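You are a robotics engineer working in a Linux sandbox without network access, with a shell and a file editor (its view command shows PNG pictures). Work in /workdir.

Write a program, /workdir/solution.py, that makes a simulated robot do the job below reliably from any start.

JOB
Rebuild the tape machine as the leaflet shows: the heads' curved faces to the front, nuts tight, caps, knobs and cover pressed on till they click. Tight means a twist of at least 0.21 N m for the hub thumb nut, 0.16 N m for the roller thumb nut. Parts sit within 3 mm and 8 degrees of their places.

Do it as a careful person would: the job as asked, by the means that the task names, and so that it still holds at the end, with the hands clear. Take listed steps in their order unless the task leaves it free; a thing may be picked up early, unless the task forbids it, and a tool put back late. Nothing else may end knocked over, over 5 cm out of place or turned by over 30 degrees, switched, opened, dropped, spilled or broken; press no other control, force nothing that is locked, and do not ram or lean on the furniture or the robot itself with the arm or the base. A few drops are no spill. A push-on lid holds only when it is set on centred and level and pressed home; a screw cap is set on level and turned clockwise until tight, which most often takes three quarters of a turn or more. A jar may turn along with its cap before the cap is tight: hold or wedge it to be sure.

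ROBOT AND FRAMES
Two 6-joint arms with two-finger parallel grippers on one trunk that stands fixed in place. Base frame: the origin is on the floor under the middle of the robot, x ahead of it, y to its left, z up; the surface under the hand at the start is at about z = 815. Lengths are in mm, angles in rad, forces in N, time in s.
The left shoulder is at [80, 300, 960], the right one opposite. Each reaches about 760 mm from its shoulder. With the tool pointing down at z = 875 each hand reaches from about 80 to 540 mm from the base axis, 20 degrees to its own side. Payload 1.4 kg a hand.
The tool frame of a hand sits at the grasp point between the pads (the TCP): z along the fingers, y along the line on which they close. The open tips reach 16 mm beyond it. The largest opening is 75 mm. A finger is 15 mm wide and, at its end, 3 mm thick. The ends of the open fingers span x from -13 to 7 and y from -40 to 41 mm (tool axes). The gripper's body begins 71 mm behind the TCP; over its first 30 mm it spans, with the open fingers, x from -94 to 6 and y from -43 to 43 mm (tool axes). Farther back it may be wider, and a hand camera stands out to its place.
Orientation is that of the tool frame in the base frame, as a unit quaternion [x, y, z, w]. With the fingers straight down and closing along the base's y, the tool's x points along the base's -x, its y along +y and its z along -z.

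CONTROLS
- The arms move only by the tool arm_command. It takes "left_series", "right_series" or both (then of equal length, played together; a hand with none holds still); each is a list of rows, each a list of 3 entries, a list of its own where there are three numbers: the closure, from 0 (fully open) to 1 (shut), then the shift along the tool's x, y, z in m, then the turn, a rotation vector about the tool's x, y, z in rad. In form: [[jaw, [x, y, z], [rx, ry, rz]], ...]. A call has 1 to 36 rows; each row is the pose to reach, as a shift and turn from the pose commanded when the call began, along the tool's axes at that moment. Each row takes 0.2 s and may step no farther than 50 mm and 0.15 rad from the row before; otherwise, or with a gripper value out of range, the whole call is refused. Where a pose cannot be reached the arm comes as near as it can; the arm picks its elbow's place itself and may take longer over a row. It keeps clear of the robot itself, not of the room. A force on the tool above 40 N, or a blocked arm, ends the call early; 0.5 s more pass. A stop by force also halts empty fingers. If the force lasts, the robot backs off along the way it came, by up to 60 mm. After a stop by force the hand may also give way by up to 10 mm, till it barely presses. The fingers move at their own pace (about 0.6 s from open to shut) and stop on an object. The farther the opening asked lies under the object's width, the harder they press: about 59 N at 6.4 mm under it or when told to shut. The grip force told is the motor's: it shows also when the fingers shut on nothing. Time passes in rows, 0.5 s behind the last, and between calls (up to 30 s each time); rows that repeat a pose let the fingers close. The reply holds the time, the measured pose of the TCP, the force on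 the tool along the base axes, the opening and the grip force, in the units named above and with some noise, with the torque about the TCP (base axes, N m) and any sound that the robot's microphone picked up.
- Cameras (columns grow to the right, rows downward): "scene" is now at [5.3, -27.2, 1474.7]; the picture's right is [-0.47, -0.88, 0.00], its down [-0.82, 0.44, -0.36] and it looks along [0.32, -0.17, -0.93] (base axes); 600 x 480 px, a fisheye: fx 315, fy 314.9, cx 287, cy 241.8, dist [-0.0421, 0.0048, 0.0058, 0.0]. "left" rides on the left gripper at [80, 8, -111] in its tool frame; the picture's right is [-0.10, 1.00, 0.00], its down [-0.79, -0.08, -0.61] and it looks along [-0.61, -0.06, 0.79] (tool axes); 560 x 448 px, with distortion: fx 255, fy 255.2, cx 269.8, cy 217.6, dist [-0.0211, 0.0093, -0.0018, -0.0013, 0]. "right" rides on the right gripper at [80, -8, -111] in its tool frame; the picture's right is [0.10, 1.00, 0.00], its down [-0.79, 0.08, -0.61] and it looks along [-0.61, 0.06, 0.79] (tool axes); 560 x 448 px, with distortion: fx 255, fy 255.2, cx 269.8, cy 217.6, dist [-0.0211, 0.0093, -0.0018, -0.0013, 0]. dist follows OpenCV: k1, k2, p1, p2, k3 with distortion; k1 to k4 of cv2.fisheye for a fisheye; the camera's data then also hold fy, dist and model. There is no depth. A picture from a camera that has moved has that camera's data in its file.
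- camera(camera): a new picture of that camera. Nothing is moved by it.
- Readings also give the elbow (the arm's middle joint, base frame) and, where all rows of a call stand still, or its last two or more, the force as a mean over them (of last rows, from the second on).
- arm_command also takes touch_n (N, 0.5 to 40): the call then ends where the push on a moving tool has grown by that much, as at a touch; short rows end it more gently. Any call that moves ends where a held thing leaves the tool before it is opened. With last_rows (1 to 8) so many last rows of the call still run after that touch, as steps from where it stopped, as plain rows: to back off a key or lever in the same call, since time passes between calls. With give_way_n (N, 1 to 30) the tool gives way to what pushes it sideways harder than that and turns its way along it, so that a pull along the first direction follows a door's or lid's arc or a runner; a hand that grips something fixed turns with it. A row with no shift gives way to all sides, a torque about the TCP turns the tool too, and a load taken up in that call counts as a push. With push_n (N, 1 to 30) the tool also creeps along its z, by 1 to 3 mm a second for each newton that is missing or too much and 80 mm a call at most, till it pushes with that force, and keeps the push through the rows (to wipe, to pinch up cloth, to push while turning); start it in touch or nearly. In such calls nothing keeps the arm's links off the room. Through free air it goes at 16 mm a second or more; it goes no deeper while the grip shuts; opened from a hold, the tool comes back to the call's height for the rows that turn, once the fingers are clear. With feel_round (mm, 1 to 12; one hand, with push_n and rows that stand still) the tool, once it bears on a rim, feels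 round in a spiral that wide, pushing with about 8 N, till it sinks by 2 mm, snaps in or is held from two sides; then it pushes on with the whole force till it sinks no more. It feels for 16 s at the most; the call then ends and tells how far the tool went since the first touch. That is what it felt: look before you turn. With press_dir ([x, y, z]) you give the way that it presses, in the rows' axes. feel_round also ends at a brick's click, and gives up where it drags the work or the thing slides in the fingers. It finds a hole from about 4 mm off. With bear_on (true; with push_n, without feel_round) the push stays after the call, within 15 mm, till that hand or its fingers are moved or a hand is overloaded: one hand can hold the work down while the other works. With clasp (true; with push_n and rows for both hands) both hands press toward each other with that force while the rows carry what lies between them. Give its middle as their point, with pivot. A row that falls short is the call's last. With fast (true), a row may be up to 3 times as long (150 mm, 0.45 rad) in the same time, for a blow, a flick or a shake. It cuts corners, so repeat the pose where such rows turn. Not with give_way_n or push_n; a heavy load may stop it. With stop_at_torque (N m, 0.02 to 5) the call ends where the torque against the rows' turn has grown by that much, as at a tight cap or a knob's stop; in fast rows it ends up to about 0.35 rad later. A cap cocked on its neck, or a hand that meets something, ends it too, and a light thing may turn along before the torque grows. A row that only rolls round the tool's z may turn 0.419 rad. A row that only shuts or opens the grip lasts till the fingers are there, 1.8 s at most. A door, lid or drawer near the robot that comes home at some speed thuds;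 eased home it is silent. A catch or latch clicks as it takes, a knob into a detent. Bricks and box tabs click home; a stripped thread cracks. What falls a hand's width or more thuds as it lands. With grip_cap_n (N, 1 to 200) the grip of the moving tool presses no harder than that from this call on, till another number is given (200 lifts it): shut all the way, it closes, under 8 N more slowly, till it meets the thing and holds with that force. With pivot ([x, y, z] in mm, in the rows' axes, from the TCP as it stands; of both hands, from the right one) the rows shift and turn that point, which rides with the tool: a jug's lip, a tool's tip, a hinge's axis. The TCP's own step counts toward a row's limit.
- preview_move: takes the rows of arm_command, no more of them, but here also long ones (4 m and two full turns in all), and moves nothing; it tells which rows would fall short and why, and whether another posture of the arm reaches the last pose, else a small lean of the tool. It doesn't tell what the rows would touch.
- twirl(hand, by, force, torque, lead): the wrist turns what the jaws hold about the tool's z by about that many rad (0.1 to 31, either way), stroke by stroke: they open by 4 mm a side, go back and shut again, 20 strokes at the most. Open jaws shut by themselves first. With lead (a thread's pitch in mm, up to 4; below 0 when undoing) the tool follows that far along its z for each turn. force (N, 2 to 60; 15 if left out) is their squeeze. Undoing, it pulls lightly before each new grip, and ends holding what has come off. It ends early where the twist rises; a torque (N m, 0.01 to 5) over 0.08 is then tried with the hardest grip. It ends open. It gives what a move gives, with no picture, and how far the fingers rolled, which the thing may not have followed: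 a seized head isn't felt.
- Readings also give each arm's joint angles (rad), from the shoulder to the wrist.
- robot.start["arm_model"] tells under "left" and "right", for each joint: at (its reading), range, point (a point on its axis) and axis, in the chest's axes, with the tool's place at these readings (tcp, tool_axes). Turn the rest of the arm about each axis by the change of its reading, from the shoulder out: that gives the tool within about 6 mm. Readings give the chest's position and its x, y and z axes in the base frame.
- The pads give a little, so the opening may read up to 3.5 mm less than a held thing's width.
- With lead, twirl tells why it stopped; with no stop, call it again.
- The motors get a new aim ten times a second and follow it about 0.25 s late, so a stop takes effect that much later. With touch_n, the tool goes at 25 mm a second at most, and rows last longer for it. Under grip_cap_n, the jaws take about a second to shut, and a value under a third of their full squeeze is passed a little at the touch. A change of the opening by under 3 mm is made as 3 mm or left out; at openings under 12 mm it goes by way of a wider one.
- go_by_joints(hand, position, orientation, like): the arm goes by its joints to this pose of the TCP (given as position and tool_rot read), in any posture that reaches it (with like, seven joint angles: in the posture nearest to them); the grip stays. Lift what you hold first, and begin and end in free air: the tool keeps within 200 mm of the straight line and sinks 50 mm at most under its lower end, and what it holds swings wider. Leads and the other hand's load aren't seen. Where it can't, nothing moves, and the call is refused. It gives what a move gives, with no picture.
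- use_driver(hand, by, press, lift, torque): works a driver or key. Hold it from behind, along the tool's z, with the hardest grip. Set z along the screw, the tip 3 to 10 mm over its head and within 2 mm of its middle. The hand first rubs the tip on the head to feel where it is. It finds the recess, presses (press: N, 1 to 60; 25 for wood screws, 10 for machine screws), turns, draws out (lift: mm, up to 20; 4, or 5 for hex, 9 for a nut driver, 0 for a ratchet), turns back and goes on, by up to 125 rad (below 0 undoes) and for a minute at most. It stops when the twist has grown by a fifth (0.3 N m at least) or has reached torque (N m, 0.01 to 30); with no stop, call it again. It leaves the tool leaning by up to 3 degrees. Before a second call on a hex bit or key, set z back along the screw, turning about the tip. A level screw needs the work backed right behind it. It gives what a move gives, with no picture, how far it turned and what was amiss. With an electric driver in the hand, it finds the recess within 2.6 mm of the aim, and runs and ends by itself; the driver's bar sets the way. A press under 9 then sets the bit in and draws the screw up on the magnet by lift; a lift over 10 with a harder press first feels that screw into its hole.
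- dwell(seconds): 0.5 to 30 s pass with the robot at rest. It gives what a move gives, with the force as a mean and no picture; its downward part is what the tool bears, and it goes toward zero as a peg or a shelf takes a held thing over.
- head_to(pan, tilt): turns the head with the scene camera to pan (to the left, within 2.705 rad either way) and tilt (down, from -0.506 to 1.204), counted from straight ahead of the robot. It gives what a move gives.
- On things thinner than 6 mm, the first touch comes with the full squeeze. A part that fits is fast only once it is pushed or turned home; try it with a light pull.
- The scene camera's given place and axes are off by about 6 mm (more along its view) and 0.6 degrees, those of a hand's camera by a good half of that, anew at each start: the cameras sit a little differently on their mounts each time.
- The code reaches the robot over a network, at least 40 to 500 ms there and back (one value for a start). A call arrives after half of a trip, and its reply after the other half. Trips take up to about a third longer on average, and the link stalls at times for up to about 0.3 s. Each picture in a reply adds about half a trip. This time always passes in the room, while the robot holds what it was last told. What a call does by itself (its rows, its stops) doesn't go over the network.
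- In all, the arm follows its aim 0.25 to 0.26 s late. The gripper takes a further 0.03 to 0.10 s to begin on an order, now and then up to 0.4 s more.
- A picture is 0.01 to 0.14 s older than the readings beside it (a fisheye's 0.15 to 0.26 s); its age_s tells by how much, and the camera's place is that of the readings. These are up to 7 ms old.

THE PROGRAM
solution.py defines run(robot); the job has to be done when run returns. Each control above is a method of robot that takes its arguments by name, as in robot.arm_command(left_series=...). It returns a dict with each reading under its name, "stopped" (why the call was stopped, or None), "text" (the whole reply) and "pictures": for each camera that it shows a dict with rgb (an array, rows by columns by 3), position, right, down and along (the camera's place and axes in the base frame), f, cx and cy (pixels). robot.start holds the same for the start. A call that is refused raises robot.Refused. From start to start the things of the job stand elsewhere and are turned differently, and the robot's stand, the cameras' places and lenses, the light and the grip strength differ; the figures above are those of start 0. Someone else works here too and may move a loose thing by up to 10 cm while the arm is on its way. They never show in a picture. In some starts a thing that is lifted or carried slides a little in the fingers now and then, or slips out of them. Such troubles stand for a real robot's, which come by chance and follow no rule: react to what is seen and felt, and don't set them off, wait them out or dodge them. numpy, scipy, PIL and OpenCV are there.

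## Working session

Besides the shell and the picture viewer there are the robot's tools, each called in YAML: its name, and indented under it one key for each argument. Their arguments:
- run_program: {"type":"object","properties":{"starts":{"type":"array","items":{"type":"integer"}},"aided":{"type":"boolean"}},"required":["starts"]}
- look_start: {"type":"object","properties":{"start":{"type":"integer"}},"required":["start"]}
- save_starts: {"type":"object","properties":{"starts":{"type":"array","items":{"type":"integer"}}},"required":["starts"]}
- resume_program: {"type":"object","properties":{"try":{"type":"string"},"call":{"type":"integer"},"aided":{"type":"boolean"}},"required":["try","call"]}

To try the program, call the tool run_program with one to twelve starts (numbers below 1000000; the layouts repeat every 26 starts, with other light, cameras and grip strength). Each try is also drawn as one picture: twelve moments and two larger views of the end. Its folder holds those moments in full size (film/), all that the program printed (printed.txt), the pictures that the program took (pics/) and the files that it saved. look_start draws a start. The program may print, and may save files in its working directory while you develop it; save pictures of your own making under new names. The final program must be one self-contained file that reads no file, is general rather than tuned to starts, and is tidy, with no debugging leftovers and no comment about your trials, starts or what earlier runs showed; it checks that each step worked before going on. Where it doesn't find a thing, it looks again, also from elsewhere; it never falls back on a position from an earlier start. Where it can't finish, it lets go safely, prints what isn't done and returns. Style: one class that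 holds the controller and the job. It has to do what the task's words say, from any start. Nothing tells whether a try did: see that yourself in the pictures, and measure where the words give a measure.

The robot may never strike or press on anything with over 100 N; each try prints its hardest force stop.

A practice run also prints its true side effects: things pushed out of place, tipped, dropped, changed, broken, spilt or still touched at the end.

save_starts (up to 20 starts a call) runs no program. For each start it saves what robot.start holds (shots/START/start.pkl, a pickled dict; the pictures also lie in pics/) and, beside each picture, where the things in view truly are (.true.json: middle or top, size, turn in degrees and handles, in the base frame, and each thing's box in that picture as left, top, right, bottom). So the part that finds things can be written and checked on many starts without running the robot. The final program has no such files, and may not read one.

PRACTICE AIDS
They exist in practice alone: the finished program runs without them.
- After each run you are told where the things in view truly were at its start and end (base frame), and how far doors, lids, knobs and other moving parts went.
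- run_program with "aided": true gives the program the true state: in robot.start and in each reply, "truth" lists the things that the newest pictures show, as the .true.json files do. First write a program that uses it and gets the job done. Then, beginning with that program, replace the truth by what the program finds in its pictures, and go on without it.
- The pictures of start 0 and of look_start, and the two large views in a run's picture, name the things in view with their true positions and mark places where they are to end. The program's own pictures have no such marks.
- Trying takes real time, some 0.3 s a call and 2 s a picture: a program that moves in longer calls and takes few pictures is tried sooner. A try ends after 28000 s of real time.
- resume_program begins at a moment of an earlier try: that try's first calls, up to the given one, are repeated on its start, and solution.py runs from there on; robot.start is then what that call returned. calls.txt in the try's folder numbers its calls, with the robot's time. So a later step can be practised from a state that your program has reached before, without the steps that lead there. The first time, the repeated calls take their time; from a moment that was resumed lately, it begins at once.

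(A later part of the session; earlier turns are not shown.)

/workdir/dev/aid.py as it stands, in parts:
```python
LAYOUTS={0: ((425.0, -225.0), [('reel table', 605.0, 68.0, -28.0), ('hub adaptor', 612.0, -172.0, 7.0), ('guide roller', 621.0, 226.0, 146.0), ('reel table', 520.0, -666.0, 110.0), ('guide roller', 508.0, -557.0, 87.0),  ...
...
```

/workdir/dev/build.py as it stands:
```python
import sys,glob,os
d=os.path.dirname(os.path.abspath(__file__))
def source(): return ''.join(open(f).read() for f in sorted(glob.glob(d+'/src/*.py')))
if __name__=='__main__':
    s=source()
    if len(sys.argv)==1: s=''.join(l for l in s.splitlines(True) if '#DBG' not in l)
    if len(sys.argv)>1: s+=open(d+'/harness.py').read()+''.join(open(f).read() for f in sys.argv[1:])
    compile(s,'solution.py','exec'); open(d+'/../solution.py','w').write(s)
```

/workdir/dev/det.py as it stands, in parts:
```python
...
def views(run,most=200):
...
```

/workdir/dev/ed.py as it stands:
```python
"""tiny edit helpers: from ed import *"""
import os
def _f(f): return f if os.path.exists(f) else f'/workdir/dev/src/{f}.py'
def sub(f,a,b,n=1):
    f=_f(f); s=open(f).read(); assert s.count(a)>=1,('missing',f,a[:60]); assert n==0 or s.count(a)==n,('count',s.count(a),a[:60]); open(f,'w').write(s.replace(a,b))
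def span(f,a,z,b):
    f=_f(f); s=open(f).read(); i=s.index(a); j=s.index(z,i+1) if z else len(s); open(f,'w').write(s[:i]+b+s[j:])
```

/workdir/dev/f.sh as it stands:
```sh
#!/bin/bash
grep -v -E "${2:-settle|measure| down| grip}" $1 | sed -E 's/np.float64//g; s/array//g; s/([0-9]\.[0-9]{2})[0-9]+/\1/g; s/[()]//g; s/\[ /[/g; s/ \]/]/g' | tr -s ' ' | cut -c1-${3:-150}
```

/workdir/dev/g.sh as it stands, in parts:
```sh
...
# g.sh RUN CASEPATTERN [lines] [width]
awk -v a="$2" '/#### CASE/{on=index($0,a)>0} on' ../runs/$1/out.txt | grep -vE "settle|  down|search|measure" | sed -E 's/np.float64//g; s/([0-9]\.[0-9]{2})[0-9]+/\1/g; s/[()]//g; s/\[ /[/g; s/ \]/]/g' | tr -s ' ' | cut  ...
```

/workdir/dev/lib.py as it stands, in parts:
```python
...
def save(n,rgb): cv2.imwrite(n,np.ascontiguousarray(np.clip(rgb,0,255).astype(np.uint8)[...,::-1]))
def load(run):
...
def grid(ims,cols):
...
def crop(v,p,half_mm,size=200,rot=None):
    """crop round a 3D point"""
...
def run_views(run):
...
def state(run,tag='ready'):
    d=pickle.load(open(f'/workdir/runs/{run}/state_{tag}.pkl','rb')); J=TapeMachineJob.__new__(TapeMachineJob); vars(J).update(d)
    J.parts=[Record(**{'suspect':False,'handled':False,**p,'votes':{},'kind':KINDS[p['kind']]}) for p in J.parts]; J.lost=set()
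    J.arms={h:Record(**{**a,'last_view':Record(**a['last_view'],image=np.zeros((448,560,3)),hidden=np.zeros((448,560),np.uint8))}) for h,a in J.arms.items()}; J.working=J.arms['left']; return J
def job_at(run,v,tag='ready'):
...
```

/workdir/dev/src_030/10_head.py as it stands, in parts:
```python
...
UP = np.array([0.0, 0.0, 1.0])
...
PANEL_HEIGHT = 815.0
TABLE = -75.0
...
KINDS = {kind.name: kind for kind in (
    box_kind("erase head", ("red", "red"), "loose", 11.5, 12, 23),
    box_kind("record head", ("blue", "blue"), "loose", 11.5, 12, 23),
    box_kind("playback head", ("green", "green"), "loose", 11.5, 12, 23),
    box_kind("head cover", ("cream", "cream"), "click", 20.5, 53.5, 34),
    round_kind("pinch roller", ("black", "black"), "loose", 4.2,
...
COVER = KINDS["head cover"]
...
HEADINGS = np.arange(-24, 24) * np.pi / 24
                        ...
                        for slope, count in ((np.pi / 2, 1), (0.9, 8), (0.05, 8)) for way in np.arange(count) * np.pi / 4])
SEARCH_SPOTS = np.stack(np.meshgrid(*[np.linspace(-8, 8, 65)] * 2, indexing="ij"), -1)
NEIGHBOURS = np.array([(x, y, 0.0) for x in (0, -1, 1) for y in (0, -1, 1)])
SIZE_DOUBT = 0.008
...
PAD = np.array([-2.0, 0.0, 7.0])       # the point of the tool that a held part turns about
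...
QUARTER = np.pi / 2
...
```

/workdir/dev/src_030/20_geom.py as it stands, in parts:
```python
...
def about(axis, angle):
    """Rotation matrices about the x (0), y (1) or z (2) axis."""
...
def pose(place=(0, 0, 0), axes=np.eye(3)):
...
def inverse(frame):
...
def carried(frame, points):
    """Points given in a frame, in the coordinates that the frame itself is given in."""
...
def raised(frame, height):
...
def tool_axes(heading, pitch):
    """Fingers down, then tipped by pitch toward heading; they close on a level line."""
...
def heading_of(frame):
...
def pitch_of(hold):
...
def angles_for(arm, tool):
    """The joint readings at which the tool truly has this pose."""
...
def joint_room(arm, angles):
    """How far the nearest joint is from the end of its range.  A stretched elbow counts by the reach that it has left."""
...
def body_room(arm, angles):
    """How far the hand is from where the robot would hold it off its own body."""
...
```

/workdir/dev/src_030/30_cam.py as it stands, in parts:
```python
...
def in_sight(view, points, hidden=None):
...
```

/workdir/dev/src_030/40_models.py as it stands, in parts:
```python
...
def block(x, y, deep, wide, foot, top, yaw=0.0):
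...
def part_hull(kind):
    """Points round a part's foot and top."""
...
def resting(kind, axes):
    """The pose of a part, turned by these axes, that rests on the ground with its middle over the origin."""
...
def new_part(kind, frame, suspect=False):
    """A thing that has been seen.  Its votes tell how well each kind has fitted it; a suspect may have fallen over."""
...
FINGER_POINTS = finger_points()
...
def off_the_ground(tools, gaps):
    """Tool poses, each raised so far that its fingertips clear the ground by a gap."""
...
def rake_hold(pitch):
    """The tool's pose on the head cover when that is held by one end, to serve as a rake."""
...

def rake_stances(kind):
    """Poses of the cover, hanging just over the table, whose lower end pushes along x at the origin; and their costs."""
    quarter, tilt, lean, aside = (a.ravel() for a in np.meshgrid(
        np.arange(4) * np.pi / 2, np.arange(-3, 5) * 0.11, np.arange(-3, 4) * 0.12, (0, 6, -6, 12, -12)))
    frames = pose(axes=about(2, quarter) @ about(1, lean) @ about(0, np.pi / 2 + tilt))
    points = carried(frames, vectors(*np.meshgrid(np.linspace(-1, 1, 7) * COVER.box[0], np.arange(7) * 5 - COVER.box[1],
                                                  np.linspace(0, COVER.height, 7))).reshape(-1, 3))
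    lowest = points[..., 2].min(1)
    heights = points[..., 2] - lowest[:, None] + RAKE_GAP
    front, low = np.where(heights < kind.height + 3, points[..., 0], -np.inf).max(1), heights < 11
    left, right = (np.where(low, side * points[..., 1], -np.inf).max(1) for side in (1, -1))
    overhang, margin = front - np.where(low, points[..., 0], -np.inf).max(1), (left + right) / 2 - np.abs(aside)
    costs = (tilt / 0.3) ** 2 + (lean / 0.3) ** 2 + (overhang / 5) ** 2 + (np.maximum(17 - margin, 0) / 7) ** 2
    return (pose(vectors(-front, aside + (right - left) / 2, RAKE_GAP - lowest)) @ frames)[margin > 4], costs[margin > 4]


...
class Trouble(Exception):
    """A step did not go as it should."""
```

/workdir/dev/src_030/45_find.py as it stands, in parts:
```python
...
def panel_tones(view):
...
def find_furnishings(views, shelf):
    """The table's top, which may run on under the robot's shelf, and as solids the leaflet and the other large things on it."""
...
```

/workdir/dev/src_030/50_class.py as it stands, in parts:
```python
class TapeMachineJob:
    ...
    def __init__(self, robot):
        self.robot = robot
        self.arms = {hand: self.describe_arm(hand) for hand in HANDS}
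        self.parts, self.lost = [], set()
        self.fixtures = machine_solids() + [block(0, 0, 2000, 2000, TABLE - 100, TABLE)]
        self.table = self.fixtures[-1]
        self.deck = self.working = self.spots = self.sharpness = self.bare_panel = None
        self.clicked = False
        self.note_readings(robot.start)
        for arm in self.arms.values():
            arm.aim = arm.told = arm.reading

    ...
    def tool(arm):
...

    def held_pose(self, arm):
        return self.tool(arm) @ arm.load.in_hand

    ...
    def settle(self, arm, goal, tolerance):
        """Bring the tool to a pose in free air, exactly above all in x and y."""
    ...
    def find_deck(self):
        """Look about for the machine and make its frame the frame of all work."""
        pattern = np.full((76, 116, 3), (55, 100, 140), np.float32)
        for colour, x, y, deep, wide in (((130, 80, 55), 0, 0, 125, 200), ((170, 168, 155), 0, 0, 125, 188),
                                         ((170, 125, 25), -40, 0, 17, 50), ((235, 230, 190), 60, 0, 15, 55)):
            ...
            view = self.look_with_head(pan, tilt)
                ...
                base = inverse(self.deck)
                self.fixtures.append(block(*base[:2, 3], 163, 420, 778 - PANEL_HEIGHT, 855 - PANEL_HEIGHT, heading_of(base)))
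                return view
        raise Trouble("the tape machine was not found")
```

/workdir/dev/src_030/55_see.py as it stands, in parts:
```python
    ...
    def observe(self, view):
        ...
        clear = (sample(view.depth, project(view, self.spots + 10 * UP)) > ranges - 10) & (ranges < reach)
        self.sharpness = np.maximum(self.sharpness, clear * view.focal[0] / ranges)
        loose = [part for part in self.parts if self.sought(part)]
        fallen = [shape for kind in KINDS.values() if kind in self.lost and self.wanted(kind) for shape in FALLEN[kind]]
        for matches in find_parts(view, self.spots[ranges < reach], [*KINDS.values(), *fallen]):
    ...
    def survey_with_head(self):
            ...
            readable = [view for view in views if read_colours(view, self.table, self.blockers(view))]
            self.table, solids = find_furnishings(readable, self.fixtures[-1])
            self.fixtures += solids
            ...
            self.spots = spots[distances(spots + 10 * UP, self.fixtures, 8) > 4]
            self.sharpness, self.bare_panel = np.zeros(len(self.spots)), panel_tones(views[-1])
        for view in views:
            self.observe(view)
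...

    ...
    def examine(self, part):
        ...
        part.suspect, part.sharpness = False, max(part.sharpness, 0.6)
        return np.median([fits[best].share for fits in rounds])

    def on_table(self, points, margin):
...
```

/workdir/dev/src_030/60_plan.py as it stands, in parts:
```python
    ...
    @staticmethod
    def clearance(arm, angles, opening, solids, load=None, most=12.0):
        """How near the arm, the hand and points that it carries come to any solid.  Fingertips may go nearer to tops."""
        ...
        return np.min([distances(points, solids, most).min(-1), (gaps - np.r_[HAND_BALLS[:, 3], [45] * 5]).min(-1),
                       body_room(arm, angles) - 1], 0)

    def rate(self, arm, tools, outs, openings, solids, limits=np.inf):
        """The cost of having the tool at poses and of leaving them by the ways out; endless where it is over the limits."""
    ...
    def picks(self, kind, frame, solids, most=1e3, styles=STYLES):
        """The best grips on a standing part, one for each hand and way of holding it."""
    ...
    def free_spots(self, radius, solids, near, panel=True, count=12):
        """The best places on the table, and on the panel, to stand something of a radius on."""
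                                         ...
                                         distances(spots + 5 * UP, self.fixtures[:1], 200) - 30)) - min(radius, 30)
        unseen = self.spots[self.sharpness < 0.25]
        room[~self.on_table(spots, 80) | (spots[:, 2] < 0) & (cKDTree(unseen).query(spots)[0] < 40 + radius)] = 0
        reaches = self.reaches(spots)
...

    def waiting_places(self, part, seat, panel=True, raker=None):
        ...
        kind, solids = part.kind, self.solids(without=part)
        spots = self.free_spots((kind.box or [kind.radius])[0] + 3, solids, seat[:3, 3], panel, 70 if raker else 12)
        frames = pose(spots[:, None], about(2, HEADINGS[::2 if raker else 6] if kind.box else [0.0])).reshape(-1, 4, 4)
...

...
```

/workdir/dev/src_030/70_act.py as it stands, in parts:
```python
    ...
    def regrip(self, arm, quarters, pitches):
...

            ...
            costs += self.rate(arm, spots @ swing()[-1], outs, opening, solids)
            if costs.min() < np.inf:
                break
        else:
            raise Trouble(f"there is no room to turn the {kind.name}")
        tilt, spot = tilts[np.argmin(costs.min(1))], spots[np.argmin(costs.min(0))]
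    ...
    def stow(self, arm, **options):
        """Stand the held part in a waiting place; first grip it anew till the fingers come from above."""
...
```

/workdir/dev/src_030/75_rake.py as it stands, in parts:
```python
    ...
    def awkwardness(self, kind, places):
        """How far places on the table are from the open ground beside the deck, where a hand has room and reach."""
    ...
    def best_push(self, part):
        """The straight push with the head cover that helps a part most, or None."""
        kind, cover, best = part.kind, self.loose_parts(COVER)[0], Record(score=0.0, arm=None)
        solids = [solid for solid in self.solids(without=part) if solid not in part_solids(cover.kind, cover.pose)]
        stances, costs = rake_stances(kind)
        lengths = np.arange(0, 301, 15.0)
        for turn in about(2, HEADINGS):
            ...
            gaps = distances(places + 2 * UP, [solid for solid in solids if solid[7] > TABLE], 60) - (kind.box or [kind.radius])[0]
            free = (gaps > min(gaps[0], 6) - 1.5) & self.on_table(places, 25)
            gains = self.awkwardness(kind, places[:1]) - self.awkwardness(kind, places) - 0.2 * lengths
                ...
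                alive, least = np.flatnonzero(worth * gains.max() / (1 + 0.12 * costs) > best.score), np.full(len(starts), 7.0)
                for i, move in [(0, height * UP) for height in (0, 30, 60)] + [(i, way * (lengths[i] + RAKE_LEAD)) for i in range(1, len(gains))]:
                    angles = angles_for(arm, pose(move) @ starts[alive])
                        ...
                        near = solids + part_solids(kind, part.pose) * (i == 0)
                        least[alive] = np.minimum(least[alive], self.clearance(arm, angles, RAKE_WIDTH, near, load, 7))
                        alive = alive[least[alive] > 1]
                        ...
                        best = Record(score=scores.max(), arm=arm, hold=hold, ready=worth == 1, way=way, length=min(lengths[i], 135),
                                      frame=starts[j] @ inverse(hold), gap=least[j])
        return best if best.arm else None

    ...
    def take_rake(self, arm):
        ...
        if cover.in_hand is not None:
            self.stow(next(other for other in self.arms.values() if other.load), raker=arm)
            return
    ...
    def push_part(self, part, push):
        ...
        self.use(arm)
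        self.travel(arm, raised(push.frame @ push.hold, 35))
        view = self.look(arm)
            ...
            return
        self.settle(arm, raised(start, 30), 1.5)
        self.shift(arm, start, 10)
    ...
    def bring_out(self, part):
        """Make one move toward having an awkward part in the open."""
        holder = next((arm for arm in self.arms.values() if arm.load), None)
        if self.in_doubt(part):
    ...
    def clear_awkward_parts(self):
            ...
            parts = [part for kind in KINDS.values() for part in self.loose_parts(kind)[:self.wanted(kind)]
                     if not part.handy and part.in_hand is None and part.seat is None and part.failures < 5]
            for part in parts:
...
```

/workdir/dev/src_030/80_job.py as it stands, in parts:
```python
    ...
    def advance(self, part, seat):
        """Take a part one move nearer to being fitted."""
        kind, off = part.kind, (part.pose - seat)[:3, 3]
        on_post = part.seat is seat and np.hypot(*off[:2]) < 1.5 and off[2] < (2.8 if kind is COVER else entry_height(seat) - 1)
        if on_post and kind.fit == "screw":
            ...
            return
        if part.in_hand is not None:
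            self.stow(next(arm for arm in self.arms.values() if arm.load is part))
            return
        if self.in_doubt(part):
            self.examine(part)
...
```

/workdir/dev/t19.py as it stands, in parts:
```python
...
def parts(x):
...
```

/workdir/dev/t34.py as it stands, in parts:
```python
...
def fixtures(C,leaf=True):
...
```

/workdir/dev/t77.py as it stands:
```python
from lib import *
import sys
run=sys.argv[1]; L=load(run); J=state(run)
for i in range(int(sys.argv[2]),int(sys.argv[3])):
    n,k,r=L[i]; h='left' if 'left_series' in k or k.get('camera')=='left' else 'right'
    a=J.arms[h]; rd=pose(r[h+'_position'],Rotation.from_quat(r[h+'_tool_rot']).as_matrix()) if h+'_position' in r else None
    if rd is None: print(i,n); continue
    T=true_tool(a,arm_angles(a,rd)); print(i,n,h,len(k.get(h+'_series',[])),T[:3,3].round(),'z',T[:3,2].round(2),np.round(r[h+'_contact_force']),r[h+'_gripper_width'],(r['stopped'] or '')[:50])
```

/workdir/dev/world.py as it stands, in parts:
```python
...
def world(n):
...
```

```bash
cd /workdir/dev; grep -B9 -A3 "force on the tool" ../runs/030_start20/out.txt | sed -E 's/np.float64//g; s/([0-9]\.[0-9]{2})[0-9]+/\1/g; s/[()]//g' | tr -s ' ' | cut -c1-140; echo; grep -B7 -A1 "force on the tool" ../runs/030_start22/out.txt | sed -E 's/np.float64//g; s/([0-9]\.[0-9]{2})[0-9]+/\1/g; s/[()]//g' | tr -s ' ' | cut -c1-140; cat > t93.py <<'E'
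from lib import *
import lib
run='030_start15'; V=run_views(run); v=V[229]; J=job_at(run,v); arm=J.arms['right']; k=KINDS['reel table']
p=new_part(k,np.eye(4)); p.in_hand=v.load[1]; arm.load=p; arm.width=56.; J.parts.append(p)
print('pitch',pitch_of(inverse(p.in_hand)),p.in_hand.round(2))
solids=J.solids(); print([(q.kind.name[:6],q.pose[:3,3].round().astype(int).tolist()) for q in J.parts if q.pose[2,3]>-20])
across=p.in_hand[1,:3]
for quarters in (1,):
    lying=resting(k,about(1,quarters*QUARTER)@about(2,np.arctan2(across[0],across[1]))); first=lying@inverse(p.in_hand)
    print(pitch_of(first),first[:3,3],carried(first,FINGER_POINTS[:,:3])[:,2].min())
    S=J.free_spots(30,solids,v.tool[:3,3],count=30); print(len(S))
    spots=pose(S[:,None],about(2,HEADINGS[::2])).reshape(-1,4,4); outs=np.tile(20*UP,(len(spots),1))
    for tilt in np.arange(5)*.07:
        f=first@pose(PAD,about(1,tilt*np.sign(pitch_of(first))))@pose(-PAD); print(tilt,pitch_of(f),np.isfinite(J.rate(arm,spots@f,outs,74,solids)).sum())
E
OMP_NUM_THREADS=1 python3 t93.py
```

```text
 held 475 False [ 1.2 0.2 -0.4] [-0.1 0.7 0. 0.2] 114 140 
== regrip head cover right 1299.7 476 1.0 0.93 -0.65 0.0 [ -80. -360. -75.] 1.71
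 held 477 False [-0.6 0. -0.2] [ 0.1 -0.7 0.3 0.1] 114 140 
 touch [ 3.27 -0.96 1.15] [-1.9 -0.2 6.7]
 settle [0.32 0.24 0.78]
 swung [ 0.03 0.17 -0.94] [0.6 0.1 0.7] 40.2
 held 483 False [ 0.3 -0.1 1.6] [ 0.5 0.1 0.8 -0.1] 36 36 
== regrip head cover right 1319.6 484 -0.0 0.92 0.0 0.0 [ 80. -380. -75.] 0.78
 held 485 False [ 1.3 -0.1 -3.2] [-0.4 18.7 1.3 -0.2] 156 166 
 TROUBLE 1329.1 stopped in row 9 right hand: the force on the tool passed its limit at 47 N the readings are from after the stop; the comman
== regrip head cover right 1331.2 489 1.0 -0.46 -0.65 0.0 [-120. -300. -75.] 0.74
 held 490 True [-1. 0.2 -0.1] [ 0.5 -0.2 0.1 0.5] 35 36 
 touch [1.1 0.41 2.95] [ 0.9 -1.1 5.5]

#### CASE record head 1 1 False 728.9
 measure 298 False [1.8 1.4 1.2] [0. 0. 0.] 0 0
 measure 302 True [0.2 0.2 0.4] [-1. 0.2 -0.1] 88 111
 settle [ 6.7 -15.36 -0.16]
 settle [ 5.42 -14.52 2.83]
 settle [ 5.73 -13.82 2.96]
 settle [ 5.64 -13.34 4. ]
 SETUP TROUBLE stopped in row 5 left hand: the force on the tool passed its limit at 50 N the readings are from after the stop; the commande
#### CASE playback head 1 3 False 776.6
pitch 2.490041703680365 [[ 0.79  0.1  -0.61 -3.52]
 [-0.13  0.99  0.    0.  ]
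 [ 0.6   0.08  0.8   7.06]
 [ 0.    0.    0.    1.  ]]
[('roller', [0, -132, 0]), ('reel t', [0, 0, 0])]
0.9192453768854685 [-14.74   0.01  29.25] 14.746184172432946
21
0.0 0.9192453768854685 113
0.07 0.8492453768854685 119
0.14 0.7792453768854685 131
0.21000000000000002 0.7092453768854685 132
0.28 0.6392453768854686 133
```

```bash
cd /workdir/dev; cat >> t93.py <<'E'
print(S.astype(int).tolist())
point=carried(lying,11*UP[None])[0]; f=first@pose(PAD,about(1,-0.0))@pose(-PAD); a=np.isfinite(J.rate(arm,spots@f,outs,74,solids))
for pitch in (-.65,-.52,-.39,-.2,0,.2):
    t=off_the_ground((pose(point,tool_axes(0,pitch))@pose(-PAD))[None],3.5)[0]; b=np.isfinite(J.rate(arm,spots@t,outs,74,solids)); print(pitch,b.sum(),(a&b).sum(),np.unique(spots[a&b][:,:3,3],axis=0).astype(int).tolist())
print((J.sharpness<0.25).sum(),len(J.spots))
E
OMP_NUM_THREADS=1 python3 t93.py | tail -8 | cut -c1-420; python3 t77.py 030_start22 296 312 2>&1 | cut -c1-150 | tail -17
```

```text
[[-50, 100, 0], [0, 120, 0], [90, -150, 0], [20, -320, -75], [90, 150, 0], [-40, -360, -75], [20, -380, -75], [0, 320, -75], [-100, -380, -75], [-60, 360, -75], [80, -380, -75], [140, -360, -75], [0, -440, -75], [0, 380, -75], [60, -440, -75], [120, -420, -75], [40, 420, -75], [-40, 420, -75], [140, 380, -75], [100, 420, -75], [140, 320, -75]]
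-0.65 68 14 [[-100, -380, -75], [-40, -360, -75], [0, -440, -75], [20, -380, -75], [60, -440, -75], [80, -380, -75]]
-0.52 81 23 [[-100, -380, -75], [-40, -360, -75], [0, -440, -75], [20, -380, -75], [60, -440, -75], [80, -380, -75]]
-0.39 100 34 [[-100, -380, -75], [-40, -360, -75], [0, -440, -75], [20, -380, -75], [60, -440, -75], [80, -380, -75]]
-0.2 117 49 [[-100, -380, -75], [-40, -360, -75], [0, -440, -75], [20, -380, -75], [20, -320, -75], [60, -440, -75], [80, -380, -75], [120, -420, -75]]
0 136 67 [[-100, -380, -75], [-40, -360, -75], [0, -440, -75], [20, -380, -75], [20, -320, -75], [60, -440, -75], [80, -380, -75], [90, -150, 0], [120, -420, -75], [140, -360, -75]]
0.2 154 87 [[-100, -380, -75], [-40, -360, -75], [0, -440, -75], [20, -380, -75], [20, -320, -75], [60, -440, -75], [80, -380, -75], [90, -150, 0], [120, -420, -75], [140, -360, -75]]
2126 37349
296 arm_command left 23 [-151.  254.  -19.] z [-0. -0. -1.] [-6.  6.  9.] 40.6 
297 arm_command left 4 [-150.  253.  -19.] z [-0.01 -0.01 -1.  ] [-9. 14. 16.] 40.6 
298 camera
299 arm_command left 29 [-91. 204.  91.] z [ 0.32 -0.07 -0.95] [-5.  0. -1.] 40.3 
300 arm_command left 4 [-67. 191.  86.] z [ 0.36 -0.1  -0.93] [-0.  1.  1.] 40.3 
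301 arm_command left 4 [-72. 200.  75.] z [ 0.31 -0.02 -0.95] [-0.  1.  2.] 40.3 
302 camera
303 arm_command left 22 [-143.  251.   57.] z [-0.01  0.1  -0.99] [-4. -0. -2.] 40.5 
304 arm_command left 10 [-140.  259.  -23.] z [ 0.01 -0.01 -1.  ] [-1.  6.  1.] 40.5 
305 arm_command left 4 [-140.  258.  -23.] z [ 0.01 -0.01 -1.  ] [-4. 11.  1.] 40.5 
306 camera
307 arm_command left 14 [-139.  257.  -26.] z [ 0.01 -0.01 -1.  ] [-5. 16.  4.] 40.5 
308 arm_command left 13 [-139.  256.  -26.] z [ 0.01 -0.01 -1.  ] [-8. 16.  6.] 40.5 
309 arm_command left 13 [-139.  256.  -27.] z [ 0.02 -0.02 -1.  ] [-9. 19.  5.] 40.5 
310 arm_command left 5 [-140.  264.  -39.] z [-0.    0.03 -1.  ] [-0.  1.  3.] 40.6 stopped in row 5 (left hand): the force on the too
311 arm_command left 1 [-139.  260.  -39.] z [ 0.01  0.01 -1.  ] [-0.  1.  4.] 40.5 
```

```bash
cd /workdir/dev; cat > p.py <<'E'
from ed import *
sub('55_see','''focal[0] / ranges)
''','''focal[0] / ranges)
        self.surveyed |= self.sharpness > 0.25
''')
sub('55_see','''            self.sharpness, self.bare_panel = np.zeros(len(self.spots)), panel_tones(views[-1])
''','''            self.sharpness, self.surveyed = np.zeros(len(self.spots)), np.zeros(len(self.spots), bool)
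            self.bare_panel = panel_tones(views[-1])
''')
sub('50_class','self.sharpness = self.bare_panel = None','self.sharpness = self.surveyed = self.bare_panel = None')
sub('60_plan','''        unseen = self.spots[self.sharpness < 0.25]
''','''        unseen = np.vstack([self.spots[~self.surveyed], 1e4 * UP])
''')
sub('60_plan','panel, 70 if raker else 12)','panel, 70 if kind.upright is COVER else 12)')
sub('55_see','return np.median([fits[best].share for fits in rounds])','return np.mean(sorted(fits[best].share for fits in rounds)[1:])')
sub('70_act','            if costs.min() < np.inf:\n                break\n        else:\n            raise Trouble(f"there is no room to turn','            if np.isfinite(costs).any():\n                break\n        else:\n            raise Trouble(f"there is no room to turn')
sub('80_job','''        if part.in_hand is not None:
            self.stow(next(arm for arm in self.arms.values() if arm.load is part))
            return
''','')
sub('80_job','''        kind, off = part.kind, (part.pose - seat)[:3, 3]
''','''        if self.holder():
            self.stow(self.holder())
            return
        kind, off = part.kind, (part.pose - seat)[:3, 3]
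''')
sub('50_class','''    def held_pose(self, arm):''','''    def holder(self):
        return next((arm for arm in self.arms.values() if arm.load), None)

    def held_pose(self, arm):''')
sub('75_rake','self.stow(next(other for other in self.arms.values() if other.load), raker=arm)','self.stow(self.holder(), raker=arm)')
sub('75_rake','holder = next((arm for arm in self.arms.values() if arm.load), None)','holder = self.holder()')
sub('lib.py',"; J.lost=set()","; J.lost=set(); J.surveyed=J.sharpness>0.25")
E
python3 p.py; cat world.py | cut -c1-260; ls t7[0-6].py; grep -l "world" t*.py; ls ../runs | grep -E "start(2|28|54)$"
```

```text
"""a job that knows the true layout, without any robot motion"""
import fake,lib
from fake import *
lib.say=fake.say=lambda *a:None
def world(n):
    F=Fake(n); J=TapeMachineJob(F); J.deck=F.deck; J.fixtures=list(F.fix); J.table=block(140,0,355,670,TABLE-100,TABLE)
    if n in(24,25): J.fixtures+=state(f'024_start{n}').fixtures[-7:]
    for a in J.arms.values(): a.base=inverse(J.deck); a.angles=J.parking_angles(a); a.aim=arm_frames(a,a.angles)[0]
    J.parts=[new_part(p.kind,p.pose) for p in F.parts]; J.spots=plan_grid((-200,-600),(400,600),20,TABLE).reshape(-1,3); J.sharpness=np.ones(len(J.spots)); J.working=J.arms['left']
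    return J
t70.py
t71.py
t72.py
t73.py
t74.py
t75.py
t76.py
t37.py
t58.py
t59.py
t60.py
t63.py
t72.py
t73.py
t76.py
007_start2
008_start2
008_start28
009_start2
011_start2
013_start2
024_start2
027_start2
```

```bash
cd /workdir/dev; sed -i "s/J.working=J.arms\['left'\]/J.surveyed=J.sharpness>0; J.working=J.arms['left']/" world.py; ./f.sh ../runs/027_start2/out.txt | head -24 | cut -c1-160; python3 - <<'E'
from lib import *
L=load('027_start2'); print([(t['name'],t['centre'],t.get('size')) for t in L[0][2]['truth'] if 'sleeve' in t['name'] or 'deck' in t['name'] or 'key' in t['name']])
exec(open('aid.py').read().split('\n')[0]); print(LAYOUTS[2][0],[(u[0][:8],u[1]-LAYOUTS[2][0][0]+1,u[2]-LAYOUTS[2][0][1]+3) for u in LAYOUTS[2][1] if u[2]>LAYOUTS[2][0][1]])
for r in ('024_start2','027_start2'):
    try:
        J=state(r); print(J.deck[:3,3],heading_of(J.deck),np.round([s for s in J.fixtures if s[4]==420][0],2))
    except Exception as e: print(e)
V=run_views('027_start2'); H=[i for i in V if V[i].fisheye]; ims=[]
P=np.array([-150,150,-50.])
for i in H[1:4]: ims.append(crop(V[i],P,130,330)[0])
for i in V:
    if V[i].hand and in_sight(V[i],P[None])[0] and np.linalg.norm(V[i].pose[:3,3]-P)<330: ims.append(crop(V[i],P,90,330)[0])
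save('m.png',grid(ims[:8],4))
E
```

```text
READY 64.6 2 guide roller->level knob
== push capstan sleeve 96.9 30 [-155. 143.] None
== push capstan sleeve 96.9 30 [-155. 143.] None
== aside guide roller 96.9 30 [-140. 262.] 'left', 0.6, 2.5, [40., 340., -75.]
 held 38 False [-0.5 0.2 0.2] [-0. -0.3 -0. 0.2] 88 105 
== push capstan sleeve 153.3 41 [-155. 143.] None
== push capstan sleeve 153.3 41 [-155. 143.] None
== push capstan sleeve 153.3 41 [-155. 143.] None
END 190.1 ['capstan sleeve', [-155.0, 143.0]]
REAL 637 {'arm_command': 93, 'head_to': 7, 'dwell': 4, 'camera': 21} cpu 136 sim 190.1
[('capstan sleeve', [169.0, 14.0, 752.0], [16.0, 16.0, 24.0])]
(325.0, -125.0) [('reel tab', 188.0, 48.0), ('hub adap', 85.0, 430.0), ('guide ro', -140.0, 261.0), ('erase he', -118.0, 318.0), ('record h', -63.0, 331.0), ('playback', -30.0, 221.0), ('capstan ', -155.0, 142.0), ('hub thum', 91.0, 277.0), ('roller c', -43.0, 426.0), ('level kn', -131.0, 364.0), ('alignmen', 376.0, 500.0), ('leaflet', 365.0, 121.0)]
[ 323.46 -124.24  815.  ] 0.001325346648669449 [-323.29  124.67   -0.    163.    420.      0.    -37.     40.  ]
[ 323.44 -124.2   815.  ] 0.0016150134919090389 [-323.24  124.72   -0.    163.    420.      0.    -37.     40.  ]
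```

View /workdir/dev/m.png

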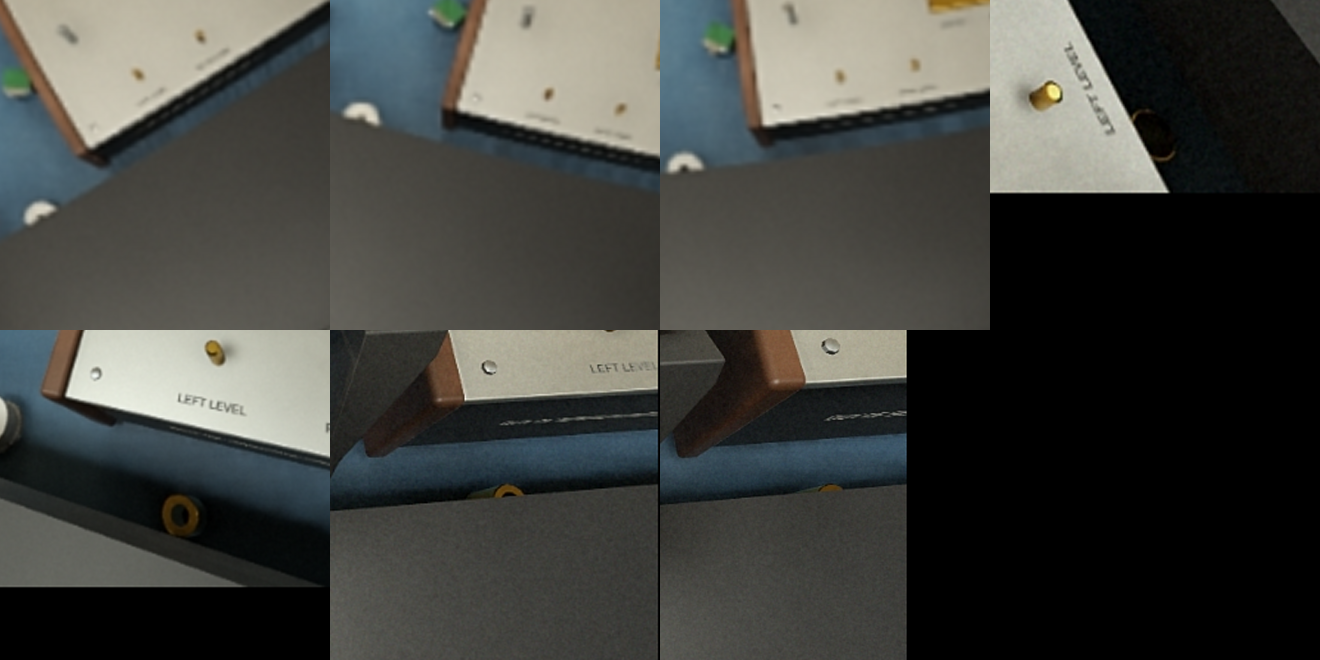

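```bash
cd /workdir/dev; cat > t94.py <<'E'
from world import *
import time
J=world(2); p=[p for p in J.parts if p.kind.name=='capstan sleeve'][0]; print(p.pose[:3,3],[np.round(s,1) for s in J.fixtures if s[4]==420])
J.parts=[q for q in J.parts if q is p or q.kind is COVER or np.linalg.norm((q.pose-p.pose)[:3,3])>200]
for y in (215,230,250,280,310):
    for x in (-155,-162,-170):
        P=J.picks(p.kind,pose((x,y,TABLE)),J.solids(without=p),16); print((x,y),P and (round(P[0].cost,1),pitch_of(P[0].hold).round(1),P[0].arm.hand),end='; ')
    print()
E
OMP_NUM_THREADS=1 python3 t94.py 2>&1 | sed 's/np.float64//g'
```

```text
[-156.  139.  -75.] [array([-325.,  125.,    0.,  163.,  420.,    0.,  -37.,   40.])]
(-155, 215) ((11.0), (-0.5), 'left'); (-162, 215) ((15.8), (-0.5), 'left'); (-170, 215) []; 
(-155, 230) ((4.4), (-0.6), 'left'); (-162, 230) ((8.8), (-0.6), 'left'); (-170, 230) []; 
(-155, 250) ((2.5), (-0.6), 'left'); (-162, 250) ((5.6), (-0.6), 'left'); (-170, 250) []; 
(-155, 280) ((2.1), (-0.5), 'left'); (-162, 280) ((6.1), (-0.5), 'left'); (-170, 280) []; 
(-155, 310) ((2.4), (-0.6), 'left'); (-162, 310) ((6.7), (-0.6), 'left'); (-170, 310) []; 
```

```bash
cd /workdir/dev; cat > p.py <<'E'
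from ed import *
sub('50_class','''                self.fixtures.append(block(*base[:2, 3], 163, 420, 778 - PANEL_HEIGHT, 855 - PANEL_HEIGHT, heading_of(base)))
''','''                self.shelf = block(*base[:2, 3], 163, 420, 778 - PANEL_HEIGHT, 855 - PANEL_HEIGHT, heading_of(base))
                self.fixtures.append(self.shelf)
''')
sub('50_class','self.deck = self.working =','self.deck = self.shelf = self.working =')
sub('55_see','find_furnishings(readable, self.fixtures[-1])','find_furnishings(readable, self.shelf)')
sub('75_rake','''        """The straight push with the head cover that helps a part most, or None."""
''','''        """The straight push with the head cover that helps a part most, or None.

        As a last resort the cover may brush along the robot's shelf, to get into the narrowest of gaps.
        """
''')
sub('75_rake','''        stances, costs = rake_stances(kind)
''','''        narrow = part.failures > 1
        solids[solids.index(self.shelf)] = np.subtract(self.shelf, (0, 0, 0, narrow * (2 + part.failures), 0, 0, 0, 0))
        stances, costs = rake_stances(kind, np.zeros(1), np.arange(-12, 13)) if narrow else rake_stances(kind)
''')
sub('75_rake','for height in (0, 30, 60)]','for height in (0, 30, 60 + 20 * narrow)]')
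sub('75_rake','gap=least[j])','gap=least[j], rise=80 if narrow else 30)')
sub('75_rake','raised(push.frame @ push.hold, 35)','raised(push.frame @ push.hold, push.rise + 5)')
sub('75_rake','self.settle(arm, raised(start, 30), 1.5)','self.settle(arm, raised(start, push.rise), 1.5)')
sub('75_rake','part.failures < 5]','part.failures < 7]')
sub('40_models','def rake_stances(kind):','def rake_stances(kind, leans=np.arange(-3, 4) * 0.12, asides=(0, 6, -6, 12, -12)):')
sub('40_models','''np.meshgrid(
        np.arange(4) * np.pi / 2, np.arange(-3, 5) * 0.11, np.arange(-3, 4) * 0.12, (0, 6, -6, 12, -12)))''','''np.meshgrid(np.arange(4) * np.pi / 2, np.arange(-3, 5) * 0.11, leans, asides))''')
sub('world.py','J.table=','J.shelf=[s for s in J.fixtures if s[4]==420][0]; J.table=')
sub('lib.py',"; J.lost=set()","; J.shelf=[s for s in J.fixtures if s[4]==420][0]; J.lost=set()")
E
python3 p.py; cat > t94.py <<'E'
from world import *
import time
for J in (world(2),state('027_start2')):
    p=[p for p in J.parts if p.kind.name=='capstan sleeve'][0]; print(p.pose[:3,3],J.shelf[0]+163)
    J.parts=[q for q in J.parts if q is p or q.kind is COVER or np.linalg.norm((q.pose-p.pose)[:3,3])>130]
    for f in (2,3,5):
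        p.failures=f; t=time.time(); b=J.best_push(p)
        print(f,b and (b.arm.hand,pitch_of(b.hold).round(2),b.way,b.length,round(b.score),b.gap.round(1),b.frame[:3].round(2).tolist(),(b.frame@b.hold)[:3,2:].round(2).tolist()),round(time.time()-t))
E
OMP_NUM_THREADS=1 python3 t94.py 2>&1 | sed 's/np.float64//g'
```

```text
[-156.  139.  -75.] -162.0
2 ('right', (-1.45), array([0., 1., 0.]), (135.0), 26, (3.0), [[0.0, -0.0, 1.0, -163.0], [1.0, -0.0, -0.0, 105.5], [-0.0, 1.0, 0.0, -17.5]], [[-0.12, -136.17], [-0.0, 105.5], [-0.99, 24.21]]) 2
3 ('right', (-1.45), array([0., 1., 0.]), (135.0), 30, (4.0), [[0.0, -0.0, 1.0, -163.0], [1.0, -0.0, -0.0, 105.5], [-0.0, 1.0, 0.0, -17.5]], [[-0.12, -136.17], [-0.0, 105.5], [-0.99, 24.21]]) 2
5 ('right', (-1.45), array([0., 1., 0.]), (135.0), 34, (5.0), [[0.0, -0.0, 1.0, -164.0], [1.0, -0.0, -0.0, 105.5], [-0.0, 1.0, 0.0, -17.5]], [[-0.12, -137.17], [-0.0, 105.5], [-0.99, 24.21]]) 2
[-155.25  143.25  -75.  ] -160.2362460614729
2 None 5
3 None 5
5 None 5
```

```bash
cd /workdir/dev; cat > t95.py <<'E'
from world import *
J=state('027_start2'); p=[p for p in J.parts if p.kind.name=='capstan sleeve'][0]; print(np.round(J.table,2))
J.parts=[q for q in J.parts if q is p or q.kind is COVER or np.linalg.norm((q.pose-p.pose)[:3,3])>130]
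print([(q.kind.name[:8],q.pose[:2,3].round().astype(int).tolist()) for q in J.parts if q.pose[1,3]>100 and q.pose[0,3]<0])
places=p.pose[:3,3]+np.outer(np.arange(0,150,15),(0,1,0)); print(J.on_table(places,25),J.awkwardness(p.kind,places))
F=pose((-163.,108,-17.5),np.array([[0,0,1.],[1,0,0],[0,1,0]])); hold=rake_hold(-1.45)
for h,arm in J.arms.items():
    A=angles_for(arm,pose(np.array([(0,0,0),(0,0,80),(0,50,0),(0,100,0)]))@F@hold); print(h,joint_room(arm,A),body_room(arm,A),J.clearance(arm,A,41,[s for s in J.solids(without=p) if s is not J.shelf],carried(inverse(hold),part_hull(COVER)),7))
E
OMP_NUM_THREADS=1 python3 t95.py 2>&1 | sed 's/np.float64//g'; grep -n "def body_room" -A12 src/20_geom.py
```

```text
[ 158.29   -3.25    0.    334.31  667.59    0.   -175.    -75.  ]
[('erase he', [-120, 318]), ('playback', [-32, 221]), ('level kn', [-128, 366]), ('record h', [-64, 331]), ('roller c', [-43, 428]), ('capstan ', [-155, 143])]
[False False False False False False False False False False] [183.79 168.82 153.84 138.87 123.89 108.92  93.94  78.96  63.99  52.26]
left [0.23 0.22 0.17 0.1 ] [ 1.98 31.    2.04  2.07] [0.98 7.   1.04 1.07]
right [0.2  0.2  0.24 0.28] [-3.66 31.   -4.73 -5.63] [-4.66  7.   -5.73 -6.63]
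155:def body_room(arm, angles):
156-    """How far the hand is from where the robot would hold it off its own body."""
157-    guards = carried(arm_frames(arm, angles)[0], BODY_GUARDS[:, :3])
158-    return (distances(guards, BODY, 70) - BODY_GUARDS[:, 3]).min(-1)
```

```bash
cd /workdir/dev; cat > p.py <<'E'
from ed import *
sub('60_plan','def clearance(arm, angles, opening, solids, load=None, most=12.0):','def clearance(arm, angles, opening, solids, load=None, most=12.0, off_body=1.0):')
sub('60_plan','body_room(arm, angles) - 1], 0)','body_room(arm, angles) - off_body], 0)')
sub('75_rake','RAKE_WIDTH, near, load, 7))','RAKE_WIDTH, near, load, 7, 1 - 5 * narrow))')
sub('75_rake','self.on_table(places, 25)','self.on_table(places, 25 - 15 * narrow)')
E
python3 p.py; OMP_NUM_THREADS=1 python3 t94.py 2>&1 | sed 's/np.float64//g'; grep -n "self.clearance" src/* | wc -l; grep -h "robot's body" -r ../runs/02[78]*/calls.txt 2>/dev/null | head -3 | cut -c1-300; python3 - <<'E'
import pickle,glob
n=0
for f in glob.glob('/workdir/runs/028_start*/log.pkl'):
    for i,(m,k,r) in enumerate(pickle.load(open(f,'rb'))):
        if "robot's body" in r['text'] and n<3: n+=1; t=r['text']; j=t.index("robot's body"); print(f[-22:],i,repr(t[max(0,j-220):j+150]))
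E
```

```text
[-156.  139.  -75.] -162.0
2 ('right', (-1.45), array([0., 1., 0.]), (135.0), 26, (3.0), [[0.0, -0.0, 1.0, -163.0], [1.0, -0.0, -0.0, 105.5], [-0.0, 1.0, 0.0, -17.5]], [[-0.12, -136.17], [-0.0, 105.5], [-0.99, 24.21]]) 2
3 ('right', (-1.45), array([0., 1., 0.]), (135.0), 30, (4.0), [[0.0, -0.0, 1.0, -163.0], [1.0, -0.0, -0.0, 105.5], [-0.0, 1.0, 0.0, -17.5]], [[-0.12, -136.17], [-0.0, 105.5], [-0.99, 24.21]]) 2
5 ('right', (-1.45), array([0., 1., 0.]), (135.0), 34, (5.0), [[0.0, -0.0, 1.0, -164.0], [1.0, -0.0, -0.0, 105.5], [-0.0, 1.0, 0.0, -17.5]], [[-0.12, -137.17], [-0.0, 105.5], [-0.99, 24.21]]) 2
[-155.25  143.25  -75.  ] -160.2362460614729
2 ('left', (-1.45), array([0., 1., 0.]), (120.0), 20, (2.3), [[0.0, -0.0, 1.0, -161.25], [1.0, -0.0, -0.0, 109.75], [-0.0, 1.0, 0.0, -17.5]], [[-0.12, -134.42], [-0.0, 109.75], [-0.99, 24.21]]) 4
3 ('left', (-1.45), array([0., 1., 0.]), (120.0), 22, (2.8), [[0.0, -0.0, 1.0, -162.25], [1.0, -0.0, -0.0, 109.75], [-0.0, 1.0, 0.0, -17.5]], [[-0.12, -135.42], [-0.0, 109.75], [-0.99, 24.21]]) 4
5 ('left', (-1.45), array([0., 1., 0.]), (120.0), 26, (3.8), [[0.0, -0.0, 1.0, -163.25], [1.0, -0.0, -0.0, 109.75], [-0.0, 1.0, 0.0, -17.5]], [[-0.12, -136.42], [-0.0, 109.75], [-0.99, 24.21]]) 4
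8
```

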